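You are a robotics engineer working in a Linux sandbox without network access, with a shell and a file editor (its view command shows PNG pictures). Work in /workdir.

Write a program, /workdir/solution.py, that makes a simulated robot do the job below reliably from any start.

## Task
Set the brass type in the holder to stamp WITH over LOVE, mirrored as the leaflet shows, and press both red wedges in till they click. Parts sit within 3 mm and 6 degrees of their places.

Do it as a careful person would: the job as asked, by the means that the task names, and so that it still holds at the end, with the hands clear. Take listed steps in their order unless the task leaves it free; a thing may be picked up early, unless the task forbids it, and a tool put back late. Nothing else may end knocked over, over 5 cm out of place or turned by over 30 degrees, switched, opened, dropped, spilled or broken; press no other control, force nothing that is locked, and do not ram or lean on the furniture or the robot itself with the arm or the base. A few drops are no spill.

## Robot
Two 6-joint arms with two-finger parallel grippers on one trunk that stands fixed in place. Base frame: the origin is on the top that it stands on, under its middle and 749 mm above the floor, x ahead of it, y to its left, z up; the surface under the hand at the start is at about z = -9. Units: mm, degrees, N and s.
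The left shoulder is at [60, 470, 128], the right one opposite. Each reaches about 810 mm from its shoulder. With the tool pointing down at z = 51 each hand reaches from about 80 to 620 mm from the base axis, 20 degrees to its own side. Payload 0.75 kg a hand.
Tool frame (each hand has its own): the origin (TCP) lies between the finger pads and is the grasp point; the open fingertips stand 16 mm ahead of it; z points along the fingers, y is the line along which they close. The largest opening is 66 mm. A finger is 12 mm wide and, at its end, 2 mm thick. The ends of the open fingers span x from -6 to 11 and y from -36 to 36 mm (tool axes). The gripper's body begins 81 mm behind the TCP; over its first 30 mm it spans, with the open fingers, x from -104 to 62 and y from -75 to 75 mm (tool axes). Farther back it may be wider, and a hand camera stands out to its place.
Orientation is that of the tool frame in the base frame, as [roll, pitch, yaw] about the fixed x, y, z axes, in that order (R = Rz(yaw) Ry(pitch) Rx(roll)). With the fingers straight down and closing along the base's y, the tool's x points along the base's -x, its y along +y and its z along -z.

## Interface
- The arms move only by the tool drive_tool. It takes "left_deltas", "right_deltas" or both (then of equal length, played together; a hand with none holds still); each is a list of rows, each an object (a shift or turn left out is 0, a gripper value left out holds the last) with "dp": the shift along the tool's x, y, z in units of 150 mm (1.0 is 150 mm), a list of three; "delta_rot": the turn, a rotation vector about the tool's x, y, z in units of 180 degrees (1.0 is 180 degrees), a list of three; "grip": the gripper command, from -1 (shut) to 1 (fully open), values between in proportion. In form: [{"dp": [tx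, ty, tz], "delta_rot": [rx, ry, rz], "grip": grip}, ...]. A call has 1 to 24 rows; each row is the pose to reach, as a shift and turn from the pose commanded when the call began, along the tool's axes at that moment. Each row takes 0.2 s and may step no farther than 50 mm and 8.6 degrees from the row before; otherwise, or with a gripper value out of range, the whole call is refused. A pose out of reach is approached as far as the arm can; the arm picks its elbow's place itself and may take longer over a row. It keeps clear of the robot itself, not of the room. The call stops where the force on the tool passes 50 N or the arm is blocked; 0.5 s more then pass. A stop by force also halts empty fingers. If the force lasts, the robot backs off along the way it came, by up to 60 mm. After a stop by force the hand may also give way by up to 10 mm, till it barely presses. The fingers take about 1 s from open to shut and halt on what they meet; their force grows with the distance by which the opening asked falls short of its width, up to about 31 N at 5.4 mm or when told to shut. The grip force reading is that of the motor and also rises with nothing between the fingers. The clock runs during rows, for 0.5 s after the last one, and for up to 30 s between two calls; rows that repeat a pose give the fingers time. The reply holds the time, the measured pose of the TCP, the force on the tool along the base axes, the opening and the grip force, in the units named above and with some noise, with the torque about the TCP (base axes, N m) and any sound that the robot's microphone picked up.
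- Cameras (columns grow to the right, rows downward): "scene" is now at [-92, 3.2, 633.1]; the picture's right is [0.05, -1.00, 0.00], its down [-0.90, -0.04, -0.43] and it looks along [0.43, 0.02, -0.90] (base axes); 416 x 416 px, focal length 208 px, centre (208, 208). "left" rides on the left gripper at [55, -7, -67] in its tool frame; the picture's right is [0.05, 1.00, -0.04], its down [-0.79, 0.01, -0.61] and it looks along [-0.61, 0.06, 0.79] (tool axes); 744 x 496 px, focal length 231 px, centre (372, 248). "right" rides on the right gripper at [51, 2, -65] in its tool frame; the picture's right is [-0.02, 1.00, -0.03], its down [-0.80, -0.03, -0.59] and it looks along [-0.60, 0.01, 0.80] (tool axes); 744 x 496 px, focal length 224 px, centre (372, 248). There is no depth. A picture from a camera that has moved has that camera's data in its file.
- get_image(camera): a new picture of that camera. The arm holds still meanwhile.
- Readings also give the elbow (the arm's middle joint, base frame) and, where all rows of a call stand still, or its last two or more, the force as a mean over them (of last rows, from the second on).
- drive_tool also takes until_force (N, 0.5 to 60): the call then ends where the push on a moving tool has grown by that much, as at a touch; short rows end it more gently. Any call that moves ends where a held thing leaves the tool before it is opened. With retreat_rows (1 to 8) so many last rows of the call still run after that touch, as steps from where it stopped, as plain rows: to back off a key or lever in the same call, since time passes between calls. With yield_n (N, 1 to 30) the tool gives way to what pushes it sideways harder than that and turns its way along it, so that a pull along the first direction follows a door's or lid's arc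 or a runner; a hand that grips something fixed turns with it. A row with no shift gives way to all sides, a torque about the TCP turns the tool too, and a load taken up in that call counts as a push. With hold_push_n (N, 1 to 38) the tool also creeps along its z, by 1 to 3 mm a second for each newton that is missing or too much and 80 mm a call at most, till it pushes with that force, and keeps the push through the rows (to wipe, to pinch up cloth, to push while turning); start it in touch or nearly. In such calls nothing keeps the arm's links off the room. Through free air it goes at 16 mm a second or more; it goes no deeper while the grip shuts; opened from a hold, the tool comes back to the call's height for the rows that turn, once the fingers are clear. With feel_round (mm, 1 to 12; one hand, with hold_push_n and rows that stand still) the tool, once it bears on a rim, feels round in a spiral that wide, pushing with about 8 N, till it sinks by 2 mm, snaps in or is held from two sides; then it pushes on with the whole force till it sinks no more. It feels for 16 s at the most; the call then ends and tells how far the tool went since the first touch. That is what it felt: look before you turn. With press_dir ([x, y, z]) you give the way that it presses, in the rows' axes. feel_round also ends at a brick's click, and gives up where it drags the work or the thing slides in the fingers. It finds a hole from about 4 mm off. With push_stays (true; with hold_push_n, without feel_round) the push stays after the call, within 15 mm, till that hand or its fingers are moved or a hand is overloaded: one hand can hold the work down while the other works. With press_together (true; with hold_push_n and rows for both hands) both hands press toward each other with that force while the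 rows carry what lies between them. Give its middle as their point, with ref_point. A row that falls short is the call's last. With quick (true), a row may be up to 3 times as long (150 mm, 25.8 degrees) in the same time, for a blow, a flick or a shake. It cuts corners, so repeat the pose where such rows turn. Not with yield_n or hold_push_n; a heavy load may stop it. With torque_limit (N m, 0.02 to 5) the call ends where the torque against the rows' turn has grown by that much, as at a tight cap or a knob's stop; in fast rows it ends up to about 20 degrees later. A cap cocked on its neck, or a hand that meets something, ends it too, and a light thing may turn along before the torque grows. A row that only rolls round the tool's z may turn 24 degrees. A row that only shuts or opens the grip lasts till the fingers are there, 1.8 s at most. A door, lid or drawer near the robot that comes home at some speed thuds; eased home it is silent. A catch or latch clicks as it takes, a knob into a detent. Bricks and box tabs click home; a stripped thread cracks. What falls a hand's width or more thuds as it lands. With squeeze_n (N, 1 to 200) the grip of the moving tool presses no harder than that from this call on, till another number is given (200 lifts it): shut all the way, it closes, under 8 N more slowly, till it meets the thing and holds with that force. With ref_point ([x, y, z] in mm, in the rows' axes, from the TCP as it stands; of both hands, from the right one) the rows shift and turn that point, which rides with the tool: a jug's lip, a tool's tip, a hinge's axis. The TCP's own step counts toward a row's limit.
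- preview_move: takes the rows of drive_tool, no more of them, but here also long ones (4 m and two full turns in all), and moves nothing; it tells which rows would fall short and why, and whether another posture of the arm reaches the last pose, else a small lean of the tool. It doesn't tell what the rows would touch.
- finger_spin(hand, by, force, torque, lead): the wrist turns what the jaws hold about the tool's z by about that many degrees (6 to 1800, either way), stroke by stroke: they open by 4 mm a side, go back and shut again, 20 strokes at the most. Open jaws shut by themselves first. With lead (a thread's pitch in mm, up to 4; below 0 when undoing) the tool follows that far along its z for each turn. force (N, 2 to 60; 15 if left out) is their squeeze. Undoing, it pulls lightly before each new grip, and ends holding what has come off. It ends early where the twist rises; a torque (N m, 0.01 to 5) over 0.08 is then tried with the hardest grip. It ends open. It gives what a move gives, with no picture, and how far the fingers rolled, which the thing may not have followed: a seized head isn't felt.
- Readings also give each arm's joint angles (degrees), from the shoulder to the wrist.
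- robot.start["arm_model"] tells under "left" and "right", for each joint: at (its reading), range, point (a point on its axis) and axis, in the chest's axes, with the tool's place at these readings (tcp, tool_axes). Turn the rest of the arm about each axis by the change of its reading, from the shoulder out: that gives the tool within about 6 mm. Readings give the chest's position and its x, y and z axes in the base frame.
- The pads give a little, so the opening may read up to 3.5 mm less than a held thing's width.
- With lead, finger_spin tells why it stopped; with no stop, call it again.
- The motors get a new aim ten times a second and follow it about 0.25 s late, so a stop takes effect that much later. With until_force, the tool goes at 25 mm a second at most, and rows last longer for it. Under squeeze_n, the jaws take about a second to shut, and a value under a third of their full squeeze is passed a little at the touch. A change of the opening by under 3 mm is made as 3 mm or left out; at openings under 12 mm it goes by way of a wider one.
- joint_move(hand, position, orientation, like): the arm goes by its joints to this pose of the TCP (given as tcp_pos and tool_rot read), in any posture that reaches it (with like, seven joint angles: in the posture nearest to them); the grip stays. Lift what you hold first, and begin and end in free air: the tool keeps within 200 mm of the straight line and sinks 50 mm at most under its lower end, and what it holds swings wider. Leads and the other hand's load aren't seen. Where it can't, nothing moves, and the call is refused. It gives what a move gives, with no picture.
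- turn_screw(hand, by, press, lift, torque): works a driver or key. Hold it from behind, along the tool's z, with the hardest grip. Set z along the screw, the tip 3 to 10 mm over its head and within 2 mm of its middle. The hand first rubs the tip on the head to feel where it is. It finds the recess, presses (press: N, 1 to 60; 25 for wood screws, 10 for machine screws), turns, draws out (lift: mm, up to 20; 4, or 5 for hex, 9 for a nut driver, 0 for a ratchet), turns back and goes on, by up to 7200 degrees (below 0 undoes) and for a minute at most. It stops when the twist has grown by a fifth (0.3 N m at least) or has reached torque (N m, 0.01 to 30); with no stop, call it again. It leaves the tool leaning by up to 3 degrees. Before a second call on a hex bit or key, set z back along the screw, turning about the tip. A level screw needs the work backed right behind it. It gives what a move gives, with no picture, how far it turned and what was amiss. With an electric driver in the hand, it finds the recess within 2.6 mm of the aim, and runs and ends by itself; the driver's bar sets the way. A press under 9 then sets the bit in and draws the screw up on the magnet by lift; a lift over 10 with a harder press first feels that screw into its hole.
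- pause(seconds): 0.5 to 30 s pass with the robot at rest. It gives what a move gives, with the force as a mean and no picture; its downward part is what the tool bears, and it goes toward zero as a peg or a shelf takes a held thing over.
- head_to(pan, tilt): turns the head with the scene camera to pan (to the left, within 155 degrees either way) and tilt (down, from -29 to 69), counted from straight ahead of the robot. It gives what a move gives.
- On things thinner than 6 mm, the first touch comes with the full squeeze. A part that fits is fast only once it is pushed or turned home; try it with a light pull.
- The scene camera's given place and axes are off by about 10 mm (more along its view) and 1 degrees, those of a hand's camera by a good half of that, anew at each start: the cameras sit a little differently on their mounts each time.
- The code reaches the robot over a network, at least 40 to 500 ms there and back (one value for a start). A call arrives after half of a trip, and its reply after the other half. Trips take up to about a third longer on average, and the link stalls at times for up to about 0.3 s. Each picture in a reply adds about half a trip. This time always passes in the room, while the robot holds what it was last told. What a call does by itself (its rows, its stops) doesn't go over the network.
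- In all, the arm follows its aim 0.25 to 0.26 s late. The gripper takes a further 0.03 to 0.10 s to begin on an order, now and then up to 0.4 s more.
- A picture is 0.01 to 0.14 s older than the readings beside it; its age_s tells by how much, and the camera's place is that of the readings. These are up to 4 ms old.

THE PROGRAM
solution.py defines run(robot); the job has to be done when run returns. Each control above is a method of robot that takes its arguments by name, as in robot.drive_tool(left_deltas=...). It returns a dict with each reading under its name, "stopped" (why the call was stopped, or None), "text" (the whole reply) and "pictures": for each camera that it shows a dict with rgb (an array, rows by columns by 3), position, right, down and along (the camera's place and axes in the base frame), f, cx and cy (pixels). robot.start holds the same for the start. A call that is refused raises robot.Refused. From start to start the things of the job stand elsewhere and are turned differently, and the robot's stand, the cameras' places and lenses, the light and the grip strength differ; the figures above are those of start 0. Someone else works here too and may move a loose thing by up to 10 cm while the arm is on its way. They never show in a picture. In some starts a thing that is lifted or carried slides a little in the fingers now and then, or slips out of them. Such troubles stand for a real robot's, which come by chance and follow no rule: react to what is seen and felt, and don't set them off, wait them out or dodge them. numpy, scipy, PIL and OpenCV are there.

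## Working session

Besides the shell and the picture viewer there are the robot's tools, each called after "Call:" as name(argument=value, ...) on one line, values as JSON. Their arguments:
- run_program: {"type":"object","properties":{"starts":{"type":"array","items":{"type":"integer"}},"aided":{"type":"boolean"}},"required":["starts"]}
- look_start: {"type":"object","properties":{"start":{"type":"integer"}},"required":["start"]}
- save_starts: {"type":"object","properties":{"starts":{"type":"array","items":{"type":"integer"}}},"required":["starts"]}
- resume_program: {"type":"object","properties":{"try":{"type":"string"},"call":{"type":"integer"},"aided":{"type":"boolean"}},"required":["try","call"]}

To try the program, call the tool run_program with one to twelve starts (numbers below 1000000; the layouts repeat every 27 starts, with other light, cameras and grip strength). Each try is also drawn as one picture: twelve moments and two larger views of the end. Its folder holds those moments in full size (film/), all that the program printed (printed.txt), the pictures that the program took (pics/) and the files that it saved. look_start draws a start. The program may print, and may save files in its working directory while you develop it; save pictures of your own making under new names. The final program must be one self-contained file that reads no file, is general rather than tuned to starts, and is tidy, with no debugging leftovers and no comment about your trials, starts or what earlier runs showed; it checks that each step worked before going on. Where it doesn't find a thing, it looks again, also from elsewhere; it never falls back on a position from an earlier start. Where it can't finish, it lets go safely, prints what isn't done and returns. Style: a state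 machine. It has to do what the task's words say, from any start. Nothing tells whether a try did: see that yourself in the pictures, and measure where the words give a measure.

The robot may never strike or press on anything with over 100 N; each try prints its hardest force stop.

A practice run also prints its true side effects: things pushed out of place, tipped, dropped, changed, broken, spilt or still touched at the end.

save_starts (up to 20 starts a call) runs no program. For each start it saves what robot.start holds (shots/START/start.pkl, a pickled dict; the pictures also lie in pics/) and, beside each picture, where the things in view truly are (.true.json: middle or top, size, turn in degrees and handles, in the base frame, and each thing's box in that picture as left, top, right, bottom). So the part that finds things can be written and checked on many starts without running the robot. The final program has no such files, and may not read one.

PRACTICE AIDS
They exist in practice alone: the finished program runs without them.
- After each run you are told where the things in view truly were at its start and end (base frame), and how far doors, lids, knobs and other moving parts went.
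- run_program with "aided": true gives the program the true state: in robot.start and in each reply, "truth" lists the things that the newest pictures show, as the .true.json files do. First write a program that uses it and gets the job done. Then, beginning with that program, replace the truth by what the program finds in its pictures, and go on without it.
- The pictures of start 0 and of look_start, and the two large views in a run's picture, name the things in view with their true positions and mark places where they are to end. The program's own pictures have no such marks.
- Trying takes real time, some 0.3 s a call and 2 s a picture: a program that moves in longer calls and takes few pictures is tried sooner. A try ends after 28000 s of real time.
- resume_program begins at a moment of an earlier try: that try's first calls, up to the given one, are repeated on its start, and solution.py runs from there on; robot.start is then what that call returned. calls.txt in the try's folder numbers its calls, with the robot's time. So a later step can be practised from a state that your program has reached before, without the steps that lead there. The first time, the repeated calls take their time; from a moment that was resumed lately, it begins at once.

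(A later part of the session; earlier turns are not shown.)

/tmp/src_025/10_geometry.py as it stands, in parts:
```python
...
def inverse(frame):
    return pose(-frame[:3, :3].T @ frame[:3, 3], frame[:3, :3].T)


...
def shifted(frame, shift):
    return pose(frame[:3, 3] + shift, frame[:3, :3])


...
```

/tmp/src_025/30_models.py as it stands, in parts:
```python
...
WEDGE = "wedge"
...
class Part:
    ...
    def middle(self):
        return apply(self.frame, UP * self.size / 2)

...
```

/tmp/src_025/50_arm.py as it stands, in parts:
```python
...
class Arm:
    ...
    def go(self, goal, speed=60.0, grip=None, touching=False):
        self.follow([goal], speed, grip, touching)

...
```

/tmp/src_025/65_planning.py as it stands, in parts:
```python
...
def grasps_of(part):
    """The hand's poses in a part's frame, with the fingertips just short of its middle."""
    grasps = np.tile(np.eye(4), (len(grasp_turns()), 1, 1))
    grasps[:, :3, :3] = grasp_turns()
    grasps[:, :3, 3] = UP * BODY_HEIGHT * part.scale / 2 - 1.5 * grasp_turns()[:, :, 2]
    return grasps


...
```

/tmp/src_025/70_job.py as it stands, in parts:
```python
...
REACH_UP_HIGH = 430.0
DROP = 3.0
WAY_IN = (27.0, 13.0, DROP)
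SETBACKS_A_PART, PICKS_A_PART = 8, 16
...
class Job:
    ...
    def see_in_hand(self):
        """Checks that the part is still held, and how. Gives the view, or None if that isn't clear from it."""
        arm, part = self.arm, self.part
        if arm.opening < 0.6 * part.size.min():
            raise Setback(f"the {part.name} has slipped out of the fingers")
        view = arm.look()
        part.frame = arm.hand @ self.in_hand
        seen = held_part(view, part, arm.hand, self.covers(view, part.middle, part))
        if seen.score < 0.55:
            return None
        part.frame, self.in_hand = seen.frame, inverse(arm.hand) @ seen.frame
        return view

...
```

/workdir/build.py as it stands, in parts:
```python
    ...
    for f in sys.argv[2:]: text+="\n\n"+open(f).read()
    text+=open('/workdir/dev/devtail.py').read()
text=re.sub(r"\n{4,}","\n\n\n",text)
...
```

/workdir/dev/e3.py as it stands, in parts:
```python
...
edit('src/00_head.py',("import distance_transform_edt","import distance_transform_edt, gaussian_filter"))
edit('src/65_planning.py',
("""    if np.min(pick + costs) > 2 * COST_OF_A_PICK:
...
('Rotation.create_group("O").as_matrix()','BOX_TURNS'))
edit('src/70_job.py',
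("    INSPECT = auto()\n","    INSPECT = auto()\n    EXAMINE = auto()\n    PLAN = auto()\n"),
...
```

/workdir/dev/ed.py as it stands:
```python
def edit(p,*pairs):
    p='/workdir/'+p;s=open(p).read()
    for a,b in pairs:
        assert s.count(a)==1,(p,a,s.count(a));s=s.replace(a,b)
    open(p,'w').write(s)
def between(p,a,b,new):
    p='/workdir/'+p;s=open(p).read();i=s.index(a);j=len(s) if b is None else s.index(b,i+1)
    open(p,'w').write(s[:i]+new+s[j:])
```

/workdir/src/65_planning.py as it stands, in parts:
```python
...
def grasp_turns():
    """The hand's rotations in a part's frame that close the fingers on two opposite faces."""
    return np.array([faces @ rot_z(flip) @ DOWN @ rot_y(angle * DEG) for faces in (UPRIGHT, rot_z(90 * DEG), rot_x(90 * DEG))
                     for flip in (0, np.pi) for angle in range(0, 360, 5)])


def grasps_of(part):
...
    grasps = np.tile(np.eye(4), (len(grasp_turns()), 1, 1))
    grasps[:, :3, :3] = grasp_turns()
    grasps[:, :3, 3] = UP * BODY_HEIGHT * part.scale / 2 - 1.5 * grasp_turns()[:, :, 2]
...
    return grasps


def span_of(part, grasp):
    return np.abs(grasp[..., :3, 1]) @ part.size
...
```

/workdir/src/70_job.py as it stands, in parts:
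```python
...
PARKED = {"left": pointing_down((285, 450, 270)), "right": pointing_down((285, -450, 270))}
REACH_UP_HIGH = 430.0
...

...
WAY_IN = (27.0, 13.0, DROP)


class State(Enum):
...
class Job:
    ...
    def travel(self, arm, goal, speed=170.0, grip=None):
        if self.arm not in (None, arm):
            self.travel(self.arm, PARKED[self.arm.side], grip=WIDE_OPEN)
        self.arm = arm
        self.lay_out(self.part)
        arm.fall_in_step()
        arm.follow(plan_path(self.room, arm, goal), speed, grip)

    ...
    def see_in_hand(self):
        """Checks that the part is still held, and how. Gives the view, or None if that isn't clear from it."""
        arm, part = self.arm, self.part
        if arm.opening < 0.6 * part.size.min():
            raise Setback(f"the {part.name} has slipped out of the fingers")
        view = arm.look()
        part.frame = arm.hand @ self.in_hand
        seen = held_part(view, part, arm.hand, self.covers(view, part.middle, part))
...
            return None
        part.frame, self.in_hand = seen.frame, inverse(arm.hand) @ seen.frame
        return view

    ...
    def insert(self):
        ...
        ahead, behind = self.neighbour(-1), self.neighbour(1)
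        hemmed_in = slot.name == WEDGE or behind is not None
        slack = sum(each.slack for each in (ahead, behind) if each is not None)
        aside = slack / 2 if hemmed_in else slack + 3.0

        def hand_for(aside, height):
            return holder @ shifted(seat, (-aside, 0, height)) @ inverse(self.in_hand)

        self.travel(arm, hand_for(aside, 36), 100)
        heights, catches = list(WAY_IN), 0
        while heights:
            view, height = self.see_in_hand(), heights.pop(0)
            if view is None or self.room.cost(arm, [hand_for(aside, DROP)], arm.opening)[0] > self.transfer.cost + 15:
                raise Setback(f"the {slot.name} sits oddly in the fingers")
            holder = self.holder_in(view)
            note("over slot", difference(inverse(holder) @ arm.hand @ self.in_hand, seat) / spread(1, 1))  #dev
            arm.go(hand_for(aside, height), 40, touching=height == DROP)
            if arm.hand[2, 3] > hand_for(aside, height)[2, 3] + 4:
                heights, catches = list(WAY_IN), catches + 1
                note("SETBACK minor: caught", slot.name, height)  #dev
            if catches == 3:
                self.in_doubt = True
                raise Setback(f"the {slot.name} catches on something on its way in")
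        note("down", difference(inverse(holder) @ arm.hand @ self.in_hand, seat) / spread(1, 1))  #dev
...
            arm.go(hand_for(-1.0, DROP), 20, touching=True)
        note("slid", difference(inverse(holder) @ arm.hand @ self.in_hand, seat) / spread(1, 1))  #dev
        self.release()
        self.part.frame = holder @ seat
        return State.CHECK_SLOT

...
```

```bash
cd /workdir && cat > /tmp/e.py <<'EOF'
import sys; sys.path.insert(0,'/workdir/dev')
from ed import *
J='src/70_job.py'
between(J,'        def hand_for(aside, height):','        self.travel(arm, hand_for(aside, 36), 100)','''        def hand_for(aside, height):
            return holder @ shifted(seat, (-aside, 0, height)) @ inverse(self.in_hand)

''')
edit(J,('''        if not hemmed_in:
            arm.go(hand_for(-1.0, DROP), 20, touching=True)
''','''        if slot.name == WEDGE:
            arm.go(hand_for(aside, ON_THE_CATCH), 20, touching=True)
        elif not hemmed_in:
            arm.go(hand_for(-1.0, DROP), 20, touching=True)
'''),
('''DROP = 3.0
''','''
# Heights over the channel's floor. A letter is let drop; a wedge is set on its catch, off which it could bounce.
DROP, ON_THE_CATCH = 3.0, 0.5
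'''),
('''WAY_IN = (27.0, 13.0, DROP)
SETBACKS_A_PART, PICKS_A_PART = 8, 16
''','''WAY_IN = (27.0, 13.0, DROP)
'''),
('''REACH_UP_HIGH = 430.0
''','''REACH_UP_HIGH = 430.0
SETBACKS_A_PART, PICKS_A_PART = 10, 16
'''),
('''        if seen.score < 0.55:
            return None''','''        if seen.score < (0.45 if part.name == WEDGE else 0.55):
            return None'''))
edit('src/65_planning.py',
('''    """The hand's poses in a part's frame, with the fingertips just short of its middle."""''',
'''    """The hand's poses in a part's frame. No corner of a fingertip comes nearer its foot than its middle is."""'''),
('''    return grasps


def span_of''','''    grasps[:, 2, 3] += 4.5 * np.abs(grasp_turns()[:, 2, 0])
    return grasps


def span_of'''))
EOF
python3 /tmp/e.py; python3 build.py dev
```

```text
2128 lines
```

Call:
run_program(starts=[100,101,106,107,112,113,114,115])

```text
start 100: the program ran to its end; ended at 1115 s after 472 calls; force stops 0; side effects: none; picture: runs/031_start100/film.png
truly, at the start (base frame, mm): letter w type middle [355.0, 316.0, 11.0], turned 5.0 degrees; letter i type middle [282.0, -187.0, 11.0], turned -117.0 degrees; letter t type middle [267.0, 231.0, 11.0], turned 66.0 degrees; letter h type middle [261.0, 382.0, 11.0], turned 132.0 degrees; letter l type middle [261.0, -267.0, 11.0], turned -15.0 degrees; letter o type middle [136.0, -229.0, 11.0], turned -170.0 degrees; letter v type middle [239.0, -74.0, 11.0], turned 49.0 degrees; letter e type middle [190.0, -131.0, 11.0], turned -146.0 degrees; locking wedge middle [489.0, 273.0, 2.0], turned -116.0 degrees; locking wedge middle [353.0, 391.0, 10.0], turned -120.0 degrees; letter f type middle [310.0, -135.0, 11.0], turned -117.0 degrees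; letter n type middle [363.0, 225.0, 12.0], turned -93.0 degrees; wooden type tray middle [234.0, -177.0, -1.0], turned -117.0 degrees; letter a type middle [271.0, 303.0, 12.0], turned -93.0 degrees; wooden type tray middle [319.0, 300.0, -1.0], turned -93.0 degrees; glue remover bottle middle [525.0, 434.0, 107.0], turned 16.0 degrees
truly, at the end (base frame, mm): letter w type middle [381.0, -8.0, 18.0], turned -97.0 degrees; letter i type middle [383.0, 12.0, 18.0], turned -97.0 degrees; letter t type middle [385.0, 28.0, 18.0], turned -97.0 degrees; letter h type middle [388.0, 49.0, 18.0], turned 83.0 degrees; letter l type middle [333.0, -8.0, 18.0], turned -97.0 degrees; letter o type middle [335.0, 12.0, 18.0], turned 83.0 degrees; letter v type middle [338.0, 36.0, 18.0], turned -97.0 degrees; letter e type middle [341.0, 57.0, 18.0], turned -97.0 degrees; locking wedge middle [343.0, 74.0, 17.0], turned 85.0 degrees; locking wedge middle [390.0, 69.0, 17.0], turned -98.0 degrees; glue bottle middle [413.0, 539.0, 81.0], turned -118.0 degrees; letter a type middle [271.0, 303.0, 12.0], turned -93.0 degrees; glue remover bottle middle [525.0, 434.0, 107.0], turned 16.0 degrees; wooden type tray middle [319.0, 300.0, -1.0], turned -93.0 degrees; letter n type middle [363.0, 225.0, 12.0], turned -93.0 degrees; framed proof middle [553.0, -371.0, 46.0], turned -77.0 degrees
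CHECK_SLOT: the I doesn't sit in its place
PICK: the fingers didn't close on the I
[472 p169 1115s] cpu 51.2

start 101: the program ran to its end; ended at 777 s after 372 calls; force stops 0; side effects: none; picture: runs/031_start101/film.png
truly, at the start (base frame, mm): letter w type middle [323.0, 260.0, 8.0], turned 55.0 degrees; letter i type middle [336.0, -319.0, 8.0], turned -43.0 degrees; letter t type middle [289.0, -212.0, 8.0], turned -49.0 degrees; letter h type middle [219.0, -322.0, 8.0], turned -66.0 degrees; letter l type middle [263.0, -258.0, 8.0], turned -33.0 degrees; letter o type middle [358.0, 339.0, 8.0], turned 153.0 degrees; letter v type middle [263.0, 317.0, 8.0], turned 136.0 degrees; letter e type middle [249.0, 174.0, 8.0], turned -2.0 degrees; locking wedge middle [188.0, -91.0, -1.0], turned -34.0 degrees; locking wedge middle [314.0, -396.0, 7.0], turned 125.0 degrees; letter n type middle [337.0, 178.0, 7.0], turned -98.0 degrees; wooden type tray middle [300.0, 257.0, -5.0], turned -98.0 degrees; letter a type middle [254.0, 263.0, 8.0], turned -98.0 degrees; letter f type middle [389.0, -249.0, 8.0], turned -116.0 degrees; type setting leaflet middle [564.0, 59.0, 124.0], turned -92.0 degrees; wooden type tray middle [315.0, -294.0, -5.0], turned -116.0 degrees
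truly, at the end (base frame, mm): letter w type middle [360.0, -50.0, 15.0], turned -91.0 degrees; letter i type middle [361.0, -28.0, 15.0], turned 89.0 degrees; letter t type middle [361.0, -11.0, 15.0], turned -91.0 degrees; letter h type middle [362.0, 11.0, 15.0], turned -91.0 degrees; letter l type middle [310.0, -55.0, 15.0], turned -91.0 degrees; letter o type middle [311.0, -33.0, 15.0], turned 89.0 degrees; letter v type middle [312.0, -8.0, 15.0], turned -91.0 degrees; letter e type middle [312.0, 16.0, 15.0], turned -92.0 degrees; locking wedge middle [312.0, 34.0, 14.0], turned 88.0 degrees; locking wedge middle [362.0, 33.0, 14.0], turned 88.0 degrees; glue remover bottle middle [437.0, 476.0, 103.0], turned -15.0 degrees; wooden type tray middle [315.0, -294.0, -5.0], turned -116.0 degrees; letter a type middle [254.0, 263.0, 8.0], turned -98.0 degrees; wooden type tray middle [301.0, 257.0, -5.0], turned -98.0 degrees; letter f type middle [389.0, -249.0, 8.0], turned -116.0 degrees; framed proof middle [569.0, -371.0, 43.0], turned -145.0 degrees
[372 p125 777s] cpu 32.6

start 106: the program ran to its end; ended at 692 s after 367 calls; force stops 0; side effects: none; picture: runs/031_start106/film.png
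truly, at the start (base frame, mm): letter w type middle [352.0, 383.0, 9.0], turned 119.0 degrees; letter i type middle [277.0, -180.0, 9.0], turned -68.0 degrees; letter t type middle [359.0, -260.0, 9.0], turned 66.0 degrees; letter h type middle [152.0, -190.0, 9.0], turned -101.0 degrees; letter l type middle [311.0, 476.0, 9.0], turned 98.0 degrees; letter o type middle [233.0, 465.0, 9.0], turned -75.0 degrees; letter v type middle [286.0, -294.0, 9.0], turned 138.0 degrees; letter e type middle [263.0, 314.0, 9.0], turned 28.0 degrees; locking wedge middle [407.0, -14.0, 0.0], turned -9.0 degrees; locking wedge middle [236.0, -216.0, 8.0], turned 134.0 degrees; letter f type middle [251.0, -125.0, 9.0], turned -52.0 degrees; wooden type tray middle [265.0, -216.0, -3.0], turned -52.0 degrees; letter n type middle [349.0, 313.0, 10.0], turned -81.0 degrees; letter a type middle [247.0, 378.0, 9.0], turned -81.0 degrees; type setting leaflet middle [583.0, 99.0, 119.0], turned -85.0 degrees; wooden type tray middle [292.0, 385.0, -3.0], turned -81.0 degrees
truly, at the end (base frame, mm): letter w type middle [340.0, 63.0, 15.0], turned -83.0 degrees; letter i type middle [338.0, 83.0, 15.0], turned -83.0 degrees; letter t type middle [336.0, 98.0, 15.0], turned -83.0 degrees; letter h type middle [333.0, 118.0, 15.0], turned -83.0 degrees; letter l type middle [295.0, 52.0, 15.0], turned -83.0 degrees; letter o type middle [293.0, 72.0, 15.0], turned -83.0 degrees; letter v type middle [290.0, 95.0, 15.0], turned -83.0 degrees; letter e type middle [288.0, 115.0, 15.0], turned -83.0 degrees; locking wedge middle [285.0, 132.0, 15.0], turned 97.0 degrees; locking wedge middle [331.0, 138.0, 15.0], turned 97.0 degrees; letter a type middle [247.0, 378.0, 9.0],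 turned -81.0 degrees; wooden type tray middle [292.0, 385.0, -3.0], turned -81.0 degrees; letter n type middle [349.0, 313.0, 10.0], turned -81.0 degrees; wooden type tray middle [265.0, -216.0, -3.0], turned -52.0 degrees; letter f type middle [251.0, -125.0, 9.0], turned -52.0 degrees
[367 p125 692s] cpu 31.1

start 107: the program ran to its end; ended at 696 s after 329 calls; force stops 0; side effects: none; picture: runs/031_start107/film.png
truly, at the start (base frame, mm): letter w type middle [325.0, 341.0, 7.0], turned -50.0 degrees; letter i type middle [327.0, -263.0, 7.0], turned -153.0 degrees; letter t type middle [256.0, 256.0, 7.0], turned 2.0 degrees; letter h type middle [267.0, -326.0, 7.0], turned -166.0 degrees; letter l type middle [266.0, -247.0, 7.0], turned 133.0 degrees; letter o type middle [248.0, 451.0, 7.0], turned 5.0 degrees; letter v type middle [246.0, -196.0, 7.0], turned -63.0 degrees; letter e type middle [346.0, 429.0, 7.0], turned -165.0 degrees; locking wedge middle [178.0, 179.0, -2.0], turned -151.0 degrees; locking wedge middle [345.0, -339.0, 6.0], turned 85.0 degrees; letter f type middle [327.0, -168.0, 7.0], turned -79.0 degrees; type setting leaflet middle [547.0, 69.0, 132.0], turned -85.0 degrees; letter n type middle [332.0, 278.0, 7.0], turned -94.0 degrees; wooden type tray middle [300.0, -255.0, -5.0], turned -79.0 degrees; letter a type middle [253.0, 364.0, 8.0], turned -94.0 degrees; wooden type tray middle [295.0, 361.0, -5.0], turned -94.0 degrees
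truly, at the end (base frame, mm): letter w type middle [334.0, -8.0, 14.0], turned -89.0 degrees; letter i type middle [334.0, 12.0, 14.0], turned -89.0 degrees; letter t type middle [334.0, 28.0, 14.0], turned -89.0 degrees; letter h type middle [333.0, 49.0, 14.0], turned 91.0 degrees; letter l type middle [288.0, -14.0, 14.0], turned -89.0 degrees; letter o type middle [287.0, 6.0, 14.0], turned -89.0 degrees; letter v type middle [287.0, 29.0, 14.0], turned -89.0 degrees; letter e type middle [287.0, 51.0, 14.0], turned -89.0 degrees; locking wedge middle [287.0, 68.0, 13.0], turned 92.0 degrees; locking wedge middle [333.0, 69.0, 13.0], turned -89.0 degrees; letter a type middle [253.0, 364.0, 8.0], turned -94.0 degrees; glue remover bottle middle [489.0, -421.0, 103.0], turned 143.0 degrees; wooden type tray middle [295.0, 361.0, -5.0], turned -94.0 degrees; letter n type middle [332.0, 278.0, 7.0], turned -94.0 degrees; wooden type tray middle [300.0, -255.0, -5.0], turned -79.0 degrees; letter f type middle [327.0, -168.0, 7.0], turned -79.0 degrees
[329 p112 696s] cpu 28.4

start 112: the program ran to its end; ended at 677 s after 323 calls; force stops 0; side effects: none; picture: runs/031_start112/film.png
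truly, at the start (base frame, mm): letter w type middle [260.0, 260.0, 9.0], turned 56.0 degrees; letter i type middle [349.0, -247.0, 9.0], turned 72.0 degrees; letter t type middle [251.0, -204.0, 9.0], turned 76.0 degrees; letter h type middle [149.0, 327.0, 9.0], turned -121.0 degrees; letter l type middle [213.0, 163.0, 9.0], turned -73.0 degrees; letter o type middle [252.0, -281.0, 9.0], turned 161.0 degrees; letter v type middle [256.0, -327.0, 9.0], turned 112.0 degrees; letter e type middle [324.0, -341.0, 9.0], turned -13.0 degrees; locking wedge middle [366.0, -2.0, 0.0], turned -34.0 degrees; locking wedge middle [254.0, 319.0, 8.0], turned 156.0 degrees; letter f type middle [338.0, -194.0, 8.0], turned -86.0 degrees; wooden type tray middle [296.0, -269.0, -3.0], turned -86.0 degrees; type setting leaflet middle [542.0, 73.0, 129.0], turned -87.0 degrees; letter n type middle [296.0, 201.0, 9.0], turned -78.0 degrees; framed proof middle [556.0, -312.0, 43.0], turned -117.0 degrees; wooden type tray middle [236.0, 262.0, -3.0], turned -78.0 degrees
truly, at the end (base frame, mm): letter w type middle [301.0, -24.0, 16.0], turned -87.0 degrees; letter i type middle [300.0, -2.0, 16.0], turned 93.0 degrees; letter t type middle [299.0, 14.0, 16.0], turned -87.0 degrees; letter h type middle [297.0, 35.0, 16.0], turned 93.0 degrees; letter l type middle [253.0, -32.0, 16.0], turned -87.0 degrees; letter o type middle [252.0, -11.0, 16.0], turned -87.0 degrees; letter v type middle [250.0, 13.0, 16.0], turned -87.0 degrees; letter e type middle [249.0, 35.0, 16.0], turned -87.0 degrees; locking wedge middle [249.0, 53.0, 15.0], turned 94.0 degrees; locking wedge middle [297.0, 56.0, 15.0], turned 93.0 degrees; wooden type tray middle [296.0, -269.0, -3.0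], turned -86.0 degrees; wooden type tray middle [236.0, 262.0, -3.0], turned -78.0 degrees; letter a type middle [190.0, 252.0, 9.0], turned -78.0 degrees; letter n type middle [296.0, 201.0, 9.0], turned -78.0 degrees; letter f type middle [338.0, -194.0, 8.0], turned -86.0 degrees; framed proof middle [556.0, -312.0, 43.0], turned -117.0 degrees
[323 p114 677s] cpu 28.7

start 113: the program ran to its end; ended at 654 s after 353 calls; force stops 0; side effects: none; picture: runs/031_start113/film.png
truly, at the start (base frame, mm): letter w type middle [317.0, 311.0, 10.0], turned 3.0 degrees; letter t type middle [179.0, 346.0, 10.0], turned 150.0 degrees; letter h type middle [220.0, -179.0, 10.0], turned -172.0 degrees; letter l type middle [334.0, 364.0, 10.0], turned -49.0 degrees; letter o type middle [212.0, -317.0, 10.0], turned -45.0 degrees; letter v type middle [288.0, 447.0, 10.0], turned -9.0 degrees; letter e type middle [230.0, -246.0, 10.0], turned -143.0 degrees; locking wedge middle [375.0, -31.0, 1.0], turned -122.0 degrees; locking wedge middle [283.0, -325.0, 9.0], turned 69.0 degrees; framed proof middle [581.0, -312.0, 41.0], turned -60.0 degrees; glue remover bottle middle [527.0, 449.0, 105.0], turned 45.0 degrees; wooden type tray middle [266.0, -267.0, -3.0], turned -95.0 degrees; letter a type middle [238.0, 384.0, 8.0], turned -134.0 degrees; wooden type tray middle [270.0, 354.0, -3.0], turned -134.0 degrees; letter n type middle [253.0, 272.0, 9.0], turned -134.0 degrees; letter f type middle [316.0, -200.0, 10.0], turned -95.0 degrees
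truly, at the end (base frame, mm): letter w type middle [308.0, -14.0, 18.0], turned -90.0 degrees; letter i type middle [308.0, 9.0, 18.0], turned 90.0 degrees; letter t type middle [308.0, 26.0, 18.0], turned -90.0 degrees; letter h type middle [308.0, 49.0, 18.0], turned 90.0 degrees; letter l type middle [257.0, -19.0, 18.0], turned -90.0 degrees; letter o type middle [257.0, 3.0, 18.0], turned 90.0 degrees; letter v type middle [257.0, 28.0, 18.0], turned -90.0 degrees; letter e type middle [258.0, 52.0, 18.0], turned -91.0 degrees; locking wedge middle [257.0, 71.0, 17.0], turned 89.0 degrees; locking wedge middle [309.0, 71.0, 17.0], turned -91.0 degrees; letter a type middle [238.0, 384.0, 8.0], turned -134.0 degrees; wooden type tray middle [270.0, 354.0, -3.0], turned -134.0 degrees; glue remover bottle middle [527.0, 449.0, 105.0], turned 45.0 degrees; letter n type middle [253.0, 272.0, 9.0], turned -134.0 degrees; wooden type tray middle [266.0, -267.0, -3.0], turned -95.0 degrees; letter f type middle [316.0, -200.0, 10.0], turned -95.0 degrees
[353 p119 654s] cpu 30.7

start 114: the program ran to its end; ended at 705 s after 358 calls; force stops 0; side effects: none; picture: runs/031_start114/film.png
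truly, at the start (base frame, mm): letter w type middle [278.0, 350.0, 13.0], turned 123.0 degrees; letter i type middle [289.0, -234.0, 13.0], turned -97.0 degrees; letter t type middle [204.0, -236.0, 13.0], turned 46.0 degrees; letter h type middle [201.0, -152.0, 13.0], turned 6.0 degrees; letter l type middle [190.0, -329.0, 13.0], turned 112.0 degrees; letter o type middle [291.0, 408.0, 13.0], turned 109.0 degrees; letter v type middle [222.0, 425.0, 13.0], turned 30.0 degrees; letter e type middle [187.0, 293.0, 13.0], turned 57.0 degrees; locking wedge middle [364.0, 71.0, 5.0], turned 180.0 degrees; locking wedge middle [264.0, -350.0, 12.0], turned -107.0 degrees; letter n type middle [285.0, 274.0, 14.0], turned -96.0 degrees; letter f type middle [281.0, -176.0, 13.0], turned -92.0 degrees; type setting leaflet middle [515.0, 126.0, 131.0], turned -82.0 degrees; wooden type tray middle [251.0, 356.0, 2.0], turned -96.0 degrees; letter a type middle [208.0, 361.0, 13.0], turned -96.0 degrees; glue bottle middle [449.0, -221.0, 84.0], turned -164.0 degrees
truly, at the end (base frame, mm): letter w type middle [315.0, 17.0, 20.0], turned -87.0 degrees; letter i type middle [314.0, 37.0, 20.0], turned 93.0 degrees; letter t type middle [314.0, 52.0, 20.0], turned -87.0 degrees; letter h type middle [312.0, 73.0, 20.0], turned -87.0 degrees; letter l type middle [271.0, 10.0, 20.0], turned -87.0 degrees; letter o type middle [269.0, 29.0, 20.0], turned -87.0 degrees; letter v type middle [269.0, 52.0, 20.0], turned -87.0 degrees; letter e type middle [267.0, 72.0, 20.0], turned -87.0 degrees; locking wedge middle [266.0, 90.0, 19.0], turned 93.0 degrees; locking wedge middle [312.0, 92.0, 19.0], turned -87.0 degrees; glue bottle middle [401.0, -381.0, 84.0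], turned -150.0 degrees; glue remover bottle middle [458.0, 518.0, 110.0], turned 118.0 degrees; letter a type middle [208.0, 361.0, 13.0], turned -96.0 degrees; wooden type tray middle [251.0, 356.0, 2.0], turned -96.0 degrees; letter n type middle [285.0, 274.0, 14.0], turned -96.0 degrees; wooden type tray middle [236.0, -252.0, 2.0], turned -92.0 degrees
[358 p125 705s] cpu 32.8

start 115: the program ran to its end; ended at 992 s after 490 calls; force stops 0; side effects: none; picture: runs/031_start115/film.png
truly, at the start (base frame, mm): letter w type middle [343.0, 272.0, 13.0], turned 125.0 degrees; letter i type middle [325.0, -295.0, 13.0], turned -10.0 degrees; letter t type middle [364.0, 344.0, 13.0], turned -11.0 degrees; letter h type middle [230.0, -209.0, 13.0], turned -71.0 degrees; letter l type middle [256.0, 217.0, 13.0], turned 165.0 degrees; letter o type middle [253.0, -266.0, 13.0], turned -166.0 degrees; letter v type middle [237.0, -342.0, 13.0], turned 29.0 degrees; letter e type middle [294.0, 355.0, 13.0], turned -32.0 degrees; locking wedge middle [359.0, -82.0, 4.0], turned -125.0 degrees; locking wedge middle [346.0, -351.0, 12.0], turned -69.0 degrees; letter n type middle [361.0, 192.0, 11.0], turned -95.0 degrees; letter f type middle [324.0, -199.0, 12.0], turned -88.0 degrees; wooden type tray middle [321.0, 272.0, 0.0], turned -95.0 degrees; letter a type middle [275.0, 276.0, 12.0], turned -95.0 degrees; type setting leaflet middle [550.0, -4.0, 121.0], turned -97.0 degrees; wooden type tray middle [281.0, -278.0, 0.0], turned -88.0 degrees
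truly, at the end (base frame, mm): letter w type middle [307.0, -34.0, 20.0], turned -96.0 degrees; letter i type middle [310.0, -11.0, 20.0], turned 84.0 degrees; letter t type middle [311.0, 6.0, 20.0], turned -96.0 degrees; letter h type middle [315.0, 29.0, 20.0], turned -96.0 degrees; letter l type middle [255.0, -34.0, 20.0], turned -96.0 degrees; letter o type middle [258.0, -12.0, 20.0], turned -96.0 degrees; letter v type middle [261.0, 14.0, 20.0], turned -96.0 degrees; letter e type middle [263.0, 37.0, 20.0], turned -96.0 degrees; locking wedge middle [266.0, 57.0, 20.0], turned 84.0 degrees; locking wedge middle [317.0, 51.0, 20.0], turned 83.0 degrees; letter a type middle [275.0, 276.0, 12.0], turned -95.0 degrees; wooden type tray middle [281.0, -278.0, 0.0], turned -88.0 degrees; wooden type tray middle [321.0, 272.0, 0.0], turned -95.0 degrees; framed proof middle [522.0, -437.0, 47.0], turned -146.0 degrees; letter f type middle [324.0, -199.0, 12.0], turned -88.0 degrees; letter n type middle [361.0, 192.0, 11.0], turned -95.0 degrees
CHECK_SLOT: the L doesn't sit in its place
INSERT: the right arm was stopped: stopped in row 7 (right hand): the held thing left the tool; the commanded pose is now the measured one
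PICK: the fingers didn't get round the L
[490 p168 992s] cpu 56.2
```

```bash
cd /workdir && ls && ls src dev && wc -l src/*.py && cat build.py && ls runs 2>/dev/null | tail -20
```

```text
build.py
dev
pics
runs
shots
solution.py
src
start0
v
dev:
base0.py
cams_bptl.pkl
cams_n.pkl
cams_pt.pkl
data.py
det1.py
devtail.py
dims.py
drops.py
e1.py
e2.py
e3.py
ed.py
fit_fingers.py
fit_holder.py
fit_holder2.py
fit_holder3.py
fit_kin.py
fit_kin2.py
fit_parts.py
fr1.py
fr2.py
fr3.py
g1.py
g2.py
g3.py
glyph1.py
glyph2.py
glyph3.py
glyphavg.pkl
guard.pkl
guard2.py
h1.py
h2.py
h3.py
h4.py
hchk.py
hfit.pkl
hinit.pkl
intr.py
kin.pkl
kin.py
lag0.py
lib.py
mem.py
mont.py
mounts.pkl
mounts.py
moved.py
o1.txt
o2.txt
old.py
old_solution_collect.py
pfit.pkl
r1.py
r2.py
r3.py
recall.pkl
refine.py
refit.py
rel.py
rel2.py
replay.py
s1.py
sc1.py
sc2.py
sc3.py
sc4.py
sc5.py
scene0.py
show.py
surpr.py
t1.py
t2.py
t3.py
verdict.py
w1.py
w2.py
wedge1.py
wedge2.py
x_around.py
x_drop.py
x_guard.py
x_press.py
x_rel.py
x_resume.py

src:
00_head.py
10_geometry.py
15_kinematics.py
20_tracking.py
30_models.py
40_detection.py
42_examine.py
45_overview.py
50_arm.py
55_calibration.py
60_room.py
65_planning.py
70_job.py
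    19 src/00_head.py
   106 src/10_geometry.py
    48 src/15_kinematics.py
   213 src/20_tracking.py
   176 src/30_models.py
   183 src/40_detection.py
    94 src/42_examine.py
    93 src/45_overview.py
   210 src/50_arm.py
    99 src/55_calibration.py
   111 src/60_room.py
   201 src/65_planning.py
   525 src/70_job.py
  2078 total
import glob,sys,re
# usage: build.py final | build.py dev [extra.py]
text="".join(open(f).read()+("\n" if True else "") for f in sorted(glob.glob('/workdir/src/*.py'))).rstrip()+"\n"
if sys.argv[1]=='final':
    text="".join(l for l in text.splitlines(True) if not l.rstrip().endswith('#dev'))
else:
    for f in sys.argv[2:]: text+="\n\n"+open(f).read()
    text+=open('/workdir/dev/devtail.py').read()
text=re.sub(r"\n{4,}","\n\n\n",text)
compile(text,'solution.py','exec');open('/workdir/solution.py','w').write(text);print(len(text.splitlines()),'lines')
025_start105
025_start106
025_start107
025_start108
025_start109
025_start110
025_start111
026_start107
027_start101
028_start101
029_start101
030_start101
031_start100
031_start101
031_start106
031_start107
031_start112
031_start113
031_start114
031_start115
```

```bash
cd /workdir && cat src/00_head.py src/10_geometry.py src/15_kinematics.py src/20_tracking.py
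```

```text
"""Sets the brass type WITH over LOVE in the holder and locks both lines with their wedges.

Lengths are in mm and poses are 4 x 4 matrices. The arms' readings are too rough for this job,
so every grasp and every insertion is steered by the hand's camera, which sees the fingers,
the part and the holder in one picture.
"""
import itertools
import re
from contextlib import suppress
from dataclasses import dataclass, field
from enum import Enum, auto
from functools import cached_property, lru_cache

import cv2
import numpy as np
from scipy.ndimage import distance_transform_edt, gaussian_filter
from scipy.spatial import ConvexHull
from scipy.spatial.transform import Rotation, Slerp


# ------------------------------------------------------------------------------- geometry

DEG = np.pi / 180
UP = np.array([0.0, 0.0, 1.0])


def pose(position=(0, 0, 0), rotation=np.eye(3)):
    out = np.eye(4)
    out[:3, :3], out[:3, 3] = rotation, position
    return out


def spin(vector):
    return cv2.Rodrigues(np.asarray(vector, float))[0]


def spin_of(rotation):
    return Rotation.from_matrix(rotation).as_rotvec()


def rot_x(angle):
    return spin((angle, 0, 0))


def rot_y(angle):
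    return spin((0, angle, 0))


def rot_z(angle):
    return spin((0, 0, angle))


def inverse(frame):
    return pose(-frame[:3, :3].T @ frame[:3, 3], frame[:3, :3].T)


def apply(frame, points):
    return np.asarray(points) @ frame[:3, :3].T + frame[:3, 3]


def shifted(frame, shift):
    return pose(frame[:3, 3] + shift, frame[:3, :3])


def nudged(frame, step):
    """The frame shifted by step[:3] and turned about its origin by step[3:], in outer axes."""
    return pose(frame[:3, 3] + step[:3], spin(step[3:6]) @ frame[:3, :3])


def difference(new, old):
    """The step that nudges old to new."""
    return np.r_[new[:3, 3] - old[:3, 3], spin_of(new[:3, :3] @ old[:3, :3].T)]


def norm(vectors):
    return np.linalg.norm(vectors, axis=-1)


def unit(vectors):
    return vectors / np.maximum(norm(vectors), 1e-9)[..., None]


def yaw_of(frame, axis=0):
    return np.arctan2(frame[1, axis], frame[0, axis])


def spread(mm, degrees):
    """Standard deviations of a pose, from one or three values each for shift and turn."""
    return np.r_[np.broadcast_to(mm, 3), np.broadcast_to(degrees, 3) * DEG]


def box(xs, ys, zs):
    return np.array(list(itertools.product(xs, ys, zs)), float)


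class Solid:
    """A convex body: its corners, and its planes with normals . x + offsets <= 0 inside."""

    def __init__(self, corners, planes=None):
        self.corners = np.asarray(corners, float)
        if planes is None:
            planes = np.unique(ConvexHull(self.corners).equations.round(5), axis=0)
        self.normals, self.offsets = planes[:, :3], planes[:, 3]

    def at(self, frame, margin=0.0, scale=1.0):
        normals = self.normals @ frame[:3, :3].T
        offsets = self.offsets * scale - normals @ frame[:3, 3] - margin
        return Solid(apply(frame, self.corners * scale), np.c_[normals, offsets])

    def hides(self, points):
        """Which of the points this body covers, seen from the origin."""
        slope = points @ self.normals.T
        slope[np.abs(slope) < 1e-9] = 1e-9
        crossing = -self.offsets / slope
        enter = np.where(slope < 0, crossing, 0).max(1)
        leave = np.where(slope > 0, crossing, 1).min(1)
        return np.maximum(enter, 0) < np.minimum(leave, 1)

    def faces(self):
        """The corners of each face, anticlockwise from outside."""
        for normal, offset in zip(self.normals, self.offsets):
            ring = self.corners[np.abs(self.corners @ normal + offset) < 0.01]
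            spokes = ring - ring.mean(0)
            yield ring[np.argsort(np.arctan2(spokes @ np.cross(normal, spokes[0]), spokes @ spokes[0]))]


# ------------------------------------------------------------------------------ arm geometry

SHOULDERS = {"left": np.array([60.0, 470.0, 128.0]), "right": np.array([60.0, -470.0, 128.0])}
UPPER_ARM, ELBOW_CRANK, FOREARM, HAND_LENGTH = 305.85, 11.227 * DEG, 300.0, 199.7
FINGERTIPS = pose((3.4, 0, 16))
JOINT_LIMITS = np.array([(-175, 175), (-104, 70), (2, 178), (-175, 175), (-105, 126), (-175, 175)]) * DEG


def linkage(side, joints):
    """The tool's pose, and a point on each joint's axis with that axis."""
    shoulder = SHOULDERS[side]
    waist = rot_z(joints[0])
    elbow = shoulder + waist @ rot_y(joints[1] + ELBOW_CRANK)[:, 2] * UPPER_ARM
    forearm = waist @ rot_y(joints[1] + joints[2]) @ rot_z(joints[3])
    wrist = elbow + forearm[:, 2] * FOREARM
    hand = forearm @ rot_y(joints[4]) @ rot_z(joints[5])
    points = np.array([shoulder, shoulder, elbow, wrist, wrist, wrist])
    axes = np.array([UP, waist[:, 1], waist[:, 1], forearm[:, 2], forearm[:, 1], hand[:, 2]])
    return pose(wrist + hand[:, 2] * HAND_LENGTH, hand), points, axes


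def joints_for(side, tools):
    """Joint angles for one or many tool poses, elbow up. Out of reach, the arm is stretched out."""
    wrist = tools[..., :3, 3] - tools[..., :3, 2] * HAND_LENGTH - SHOULDERS[side]
    waist = np.arctan2(wrist[..., 1], wrist[..., 0])
    bend = np.arccos(np.clip((norm(wrist) ** 2 - UPPER_ARM ** 2 - FOREARM ** 2) / (2 * UPPER_ARM * FOREARM), -1, 1))
    upper = (np.arctan2(norm(wrist[..., :2]), wrist[..., 2])
             - np.arctan2(FOREARM * np.sin(bend), UPPER_ARM + FOREARM * np.cos(bend)))
    hand = Rotation.from_euler("ZY", np.stack([waist, upper + bend], -1)).inv().as_matrix() @ tools[..., :3, :3]
    return np.stack([waist, upper - ELBOW_CRANK, bend + ELBOW_CRANK, np.arctan2(hand[..., 1, 2], hand[..., 0, 2]),
                     np.arccos(np.clip(hand[..., 2, 2], -1, 1)), np.arctan2(hand[..., 2, 1], -hand[..., 2, 0])], -1)


def joint_loads(side, joints):
    """Roughly the torque that the arm's weight puts on each joint, in N m."""
    tool, points, axes = linkage(side, joints)
    centres = [(points[1] + 2 * points[2]) / 3, (points[2] + points[3]) / 2, points[3] + 75 * tool[:3, 2]]
    loads = np.zeros(6)
    for centre, weight, bearers in zip(centres, (8.0, 7.0, 8.0), (2, 3, 6)):
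        loads[:bearers] += np.sum(np.cross(centre - points, -weight * UP) * axes, 1)[:bearers] / 1000
    return loads



def jacobian(side, joints):
    tool, points, axes = linkage(side, joints)
    return np.c_[np.cross(axes, tool[:3, 3] - points), axes].T

# ------------------------------------------------------------------- fitting models to pictures

BRIGHT, DARK, RED, BRASS, METAL, CREASE = range(6)
EDGE_CONTRAST = np.array([0.035, 0.05, 0.035, 0.03, 0.02, 0.03])


class View:
    """One picture. Each of its layers is high on one kind of surface."""

    def __init__(self, picture):
        self.rgb = picture["rgb"].astype(np.float32)
        self.focal = picture["f"]
        self.centre = np.array([picture["cx"], picture["cy"]]) - 0.5
        self.size = np.array(self.rgb.shape[1::-1])
        axes = np.c_[picture["right"], picture["down"], picture["along"]]
        self.given = pose(picture["position"], spin(spin_of(axes)))
        self.pose = self.given
        self.covers = []
        self.known_slopes = {}
        red, green, blue = cv2.split(cv2.GaussianBlur(self.rgb, (0, 0), 0.6))
        light = 0.4 * red + 0.5 * green + 0.1 * blue
        self.level = cv2.GaussianBlur(light, (0, 0), 2.0) + 25
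        self.layers = [light, -light, red - 1.4 * green, 0.2 * red + 0.6 * green - 1.4 * blue,
                       0.7 * red + 0.5 * blue - green, red]

    @cached_property
    def red_mask(self):
        red, green, blue = cv2.split(cv2.GaussianBlur(self.rgb, (0, 0), 0.8) + 4)
        return np.uint8((red > 1.75 * green) & (red * blue > 1.25 * green ** 2) & (red > 30))

    @cached_property
    def brass_mask(self):
        red, green, blue = cv2.split(cv2.GaussianBlur(self.rgb, (0, 0), 0.8) + 4)
        yellow = cv2.GaussianBlur(np.log(np.minimum(green, 1.05 * red) / blue), (0, 0), 1.0)
        return np.uint8((cv2.morphologyEx(yellow, cv2.MORPH_TOPHAT, np.ones((71, 71), np.uint8)) > 0.3) & (yellow > 0.5))

    def slopes(self, layer, blur):
        """Which way a layer rises at each pixel; the length nears 1 at clear edges."""
        if (layer, blur) not in self.known_slopes:
            smooth = cv2.GaussianBlur(self.layers[layer], (0, 0), blur)
            slope = np.dstack(np.gradient(smooth)[::-1]) * blur / self.level[..., None]
            self.known_slopes[layer, blur] = slope / (norm(slope)[..., None] + 1.5 * EDGE_CONTRAST[layer])
        return self.known_slopes[layer, blur]

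    def project(self, points):
        """Pixels of points that are given in the camera's frame."""
        return points[..., :2] / np.maximum(points[..., 2:], 1.0) * self.focal + self.centre

    def rays(self, pixels):
        flat = (np.asarray(pixels, float) - self.centre) / self.focal
        return np.concatenate([flat, np.ones_like(flat[..., :1])], -1) @ self.pose[:3, :3].T

    def on_plane(self, pixels, height):
        rays = self.rays(pixels)
        return self.pose[:3, 3] + rays * (height - self.pose[2, 3]) / np.minimum(rays[..., 2:], -0.02)

    def shows(self, points, covers=()):
        """Which points, given in the camera's frame, are in the picture and not covered."""
        pixels = self.project(points)
        seen = (points[:, 2] > 15) & np.all((pixels > 3) & (pixels < self.size - 4), 1)
        for solid in (*self.covers, *covers):
            seen[seen] = ~solid.hides(points[seen])
        return seen


def sample(layer, pixels):
    return cv2.remap(layer, pixels.astype(np.float32), None, cv2.INTER_CUBIC,
                     borderMode=cv2.BORDER_REPLICATE)


class Model:
    """Points along a thing's edges. Each borders on a face that is high in one layer of a view."""

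    def __init__(self, solids=()):
        self.solids = list(solids)
        self.table = np.zeros((0, 13))

    def add_edge(self, start, end, normal, layer, spacing, other=(0, 0, 0), trim=0.5):
        """The face lies to the left of the edge. With the other face's normal, the edge counts
        only where it is part of the outline, and a crease only where it isn't."""
        start, end = np.asarray(start, float), np.asarray(end, float)
        length, way = norm(end - start), unit(end - start)
        count = max(1, round((length - 2 * trim) / spacing))
        along = trim + (np.arange(count) + 0.5) / count * (length - 2 * trim)
        rest = np.tile(np.r_[way * (length - 2 * trim) / count, normal, other, layer], (count, 1))
        self.table = np.r_[self.table, np.c_[start + along[:, None] * way, rest]]

    def add_ring(self, ring, normal, layer, spacing, trim=0.5):
        for start, end in zip(ring, np.roll(ring, -1, 0)):
            self.add_edge(start, end, normal, layer, spacing, trim=trim)

    def add_outline(self, solid, layer, spacing, skip=None):
        for normal, ring in zip(solid.normals, solid.faces()):
            if skip is not None and normal @ skip > 0.99:
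                continue
            for start, end in zip(ring, np.roll(ring, -1, 0)):
                away = np.abs(solid.normals @ (start + end) / 2 + solid.offsets)
                other = solid.normals[np.argmin(away + (solid.normals @ normal > 0.9999))]
                self.add_edge(start, end, normal, layer, spacing, other)

    def visible(self, view, frame, scale, covers=()):
        """The edge points in sight (camera frame), with their normals in the picture, their layers
        and their weights, which are low where the points crowd together."""
        turn = frame[:3, :3].T
        points = apply(frame, self.table[:, :3] * scale)
        sight = unit(points)
        face, other = (-np.sum(self.table[:, first:first + 3] @ turn * sight, 1) for first in (6, 9))
        seen = np.where(self.table[:, 12] == CREASE, np.minimum(face, other) > 0.15, (face > 0.05) & (other <= 0.05))
        own = [solid.at(frame, -0.05, scale) for solid in self.solids]
        seen[seen] = view.shows(points[seen], (*covers, *own))
        points = points[seen]
        way = view.project(points + self.table[seen, 3:6] @ turn) - view.project(points)
        return points, unit(way[:, ::-1] * (1, -1)), self.table[seen, 12].astype(int), np.minimum(norm(way) / 2, 1)


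def find_edges(view, pixels, normals, layers, reach):
    """How far along its normal each point's nearest clear edge lies; NaN where there is none."""
    steps = np.arange(-reach - 1.5, reach + 1.6, 0.5)
    lines = pixels[:, None] + steps[:, None] * normals[:, None]
    aside = 0.7 * normals[:, None, ::-1] * (1, -1)
    values = np.zeros(lines.shape[:2])
    for layer in np.unique(layers):
        rows = layers == layer
        values[rows] = sum(sample(view.layers[layer], lines[rows] + side * aside[rows])
                           for side in (-1, 1)) / 2
    slope = values[:, 2:] - values[:, :-2]
    slope = np.where(layers[:, None] == CREASE, np.abs(slope), slope)
    before, peak, after = slope[:, :-2], slope[:, 1:-1], slope[:, 2:]
    strength = peak / sample(view.level, lines[:, 2:-2]) / EDGE_CONTRAST[layers, None]
    strength *= (peak >= before) & (peak > after) & (strength > 1)
    best = np.argmax(np.sqrt(np.abs(strength)) * np.exp(-(steps[2:-2] / reach) ** 2), 1)
    at = np.arange(len(best)), best
    bend = np.minimum(before[at] - 2 * peak[at] + after[at], -1e-6)
    return np.where(strength[at] > 0, steps[2 + best] + 0.25 * (before[at] - after[at]) / bend, np.nan)


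def edge_slopes(view, points, normals, origin):
    """How the points move along their normals in the picture when the model is nudged."""
    depth = points[:, 2:]
    shift = np.c_[normals, -np.sum(normals * points[:, :2], 1, keepdims=True) / depth] * view.focal / depth
    return np.c_[shift, np.cross(points - origin, shift)]


@dataclass
class Fit:
    """A model's pose in a camera's frame, with what the picture says for it."""
    frame: np.ndarray
    support: float = 0.0
    count: int = 0
    information: np.ndarray = field(default_factory=lambda: np.zeros((6, 6)))


def fit_model(view, model, frame, scale, doubt, reaches=(6, 4, 3, 2, 2), covers=(), prior=None):
    """Draws a model on to the edges of a picture. doubt is the covariance about the prior pose."""
    prior = frame if prior is None else prior
    stiffness = np.diag(np.r_[np.zeros(6), np.full(len(EDGE_CONTRAST), 1 / 0.2 ** 2)])
    stiffness[:6, :6] = np.linalg.inv(doubt)
    fit = Fit(frame)
    for reach in reaches:
        points, normals, layers, shares = model.visible(view, frame, scale, covers)
        if len(points) < 12:
            return Fit(frame)
        gaps = find_edges(view, view.project(points), normals, layers, reach)
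        found = ~np.isnan(gaps)
        if found.sum() < 8:
            return Fit(frame, count=len(points))
        bloom = np.eye(len(EDGE_CONTRAST))[layers]
        slopes, gaps = np.c_[edge_slopes(view, points, normals, frame[:3, 3]), bloom][found], gaps[found]
        pull = stiffness[:, :6] @ difference(prior, frame)
        rest = gaps
        for width in (reach, reach / 2, reach / 3, reach / 4):
            weights = shares[found] / (1 + (rest / width) ** 2) / (0.3 * reach) ** 2
            normal_matrix = slopes.T @ (slopes * weights[:, None])
            step = np.linalg.solve(normal_matrix + stiffness, slopes.T @ (weights * gaps) + pull)
            rest = gaps - slopes @ step
        frame = nudged(frame, step)
        coupling = normal_matrix[:6, 6:]
        lost = coupling @ np.linalg.solve((normal_matrix + stiffness)[6:, 6:], coupling.T)
        support = shares[found] @ np.exp(-rest ** 2) / shares.sum()
        fit = Fit(frame, support, len(points), normal_matrix[:6, :6] - lost)
    return fit


def batches(count, size=1000):
    """Slices through a long array, to save memory."""
    return [slice(first, first + size) for first in range(0, count, size)]


def edge_scores(view, model, frame, scale, shifts, covers, blur):
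    """How well a model lies on the picture's edges under each of these shifts."""
    points, normals, layers, shares = model.visible(view, frame, scale, covers)
    scores, total = np.zeros(len(shifts)), 3.0
    for layer in np.unique(layers):
        rows = np.flatnonzero(layers == layer)[::1 + len(points) // 150]
        for batch in batches(len(shifts)):
            pixels = np.clip(view.project(points[rows] + shifts[batch, None]).round().astype(int), 0, view.size - 1)
            rises = np.sum(view.slopes(layer, blur)[pixels[..., 1], pixels[..., 0]] * normals[rows], 2)
            scores[batch] += (np.abs(rises) if layer == CREASE else rises) @ shares[rows]
        total += shares[rows].sum()
    return scores / total


def rough_poses(view, model, frames, scale, shifts, count, covers=(), blur=2.0):
    """Of these poses of a model, each under all these shifts, those that lie best on edges."""
    results = []
    for frame in frames:
        scores = edge_scores(view, model, frame, scale, shifts, covers, blur)
        for _ in range(count):
            best = np.argmax(scores)
            results.append((scores[best], shifted(frame, shifts[best])))
            scores[norm(shifts - shifts[best]) < 3] = -np.inf
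    return [found for _, found in sorted(results, key=lambda result: -result[0])[:count]]
```

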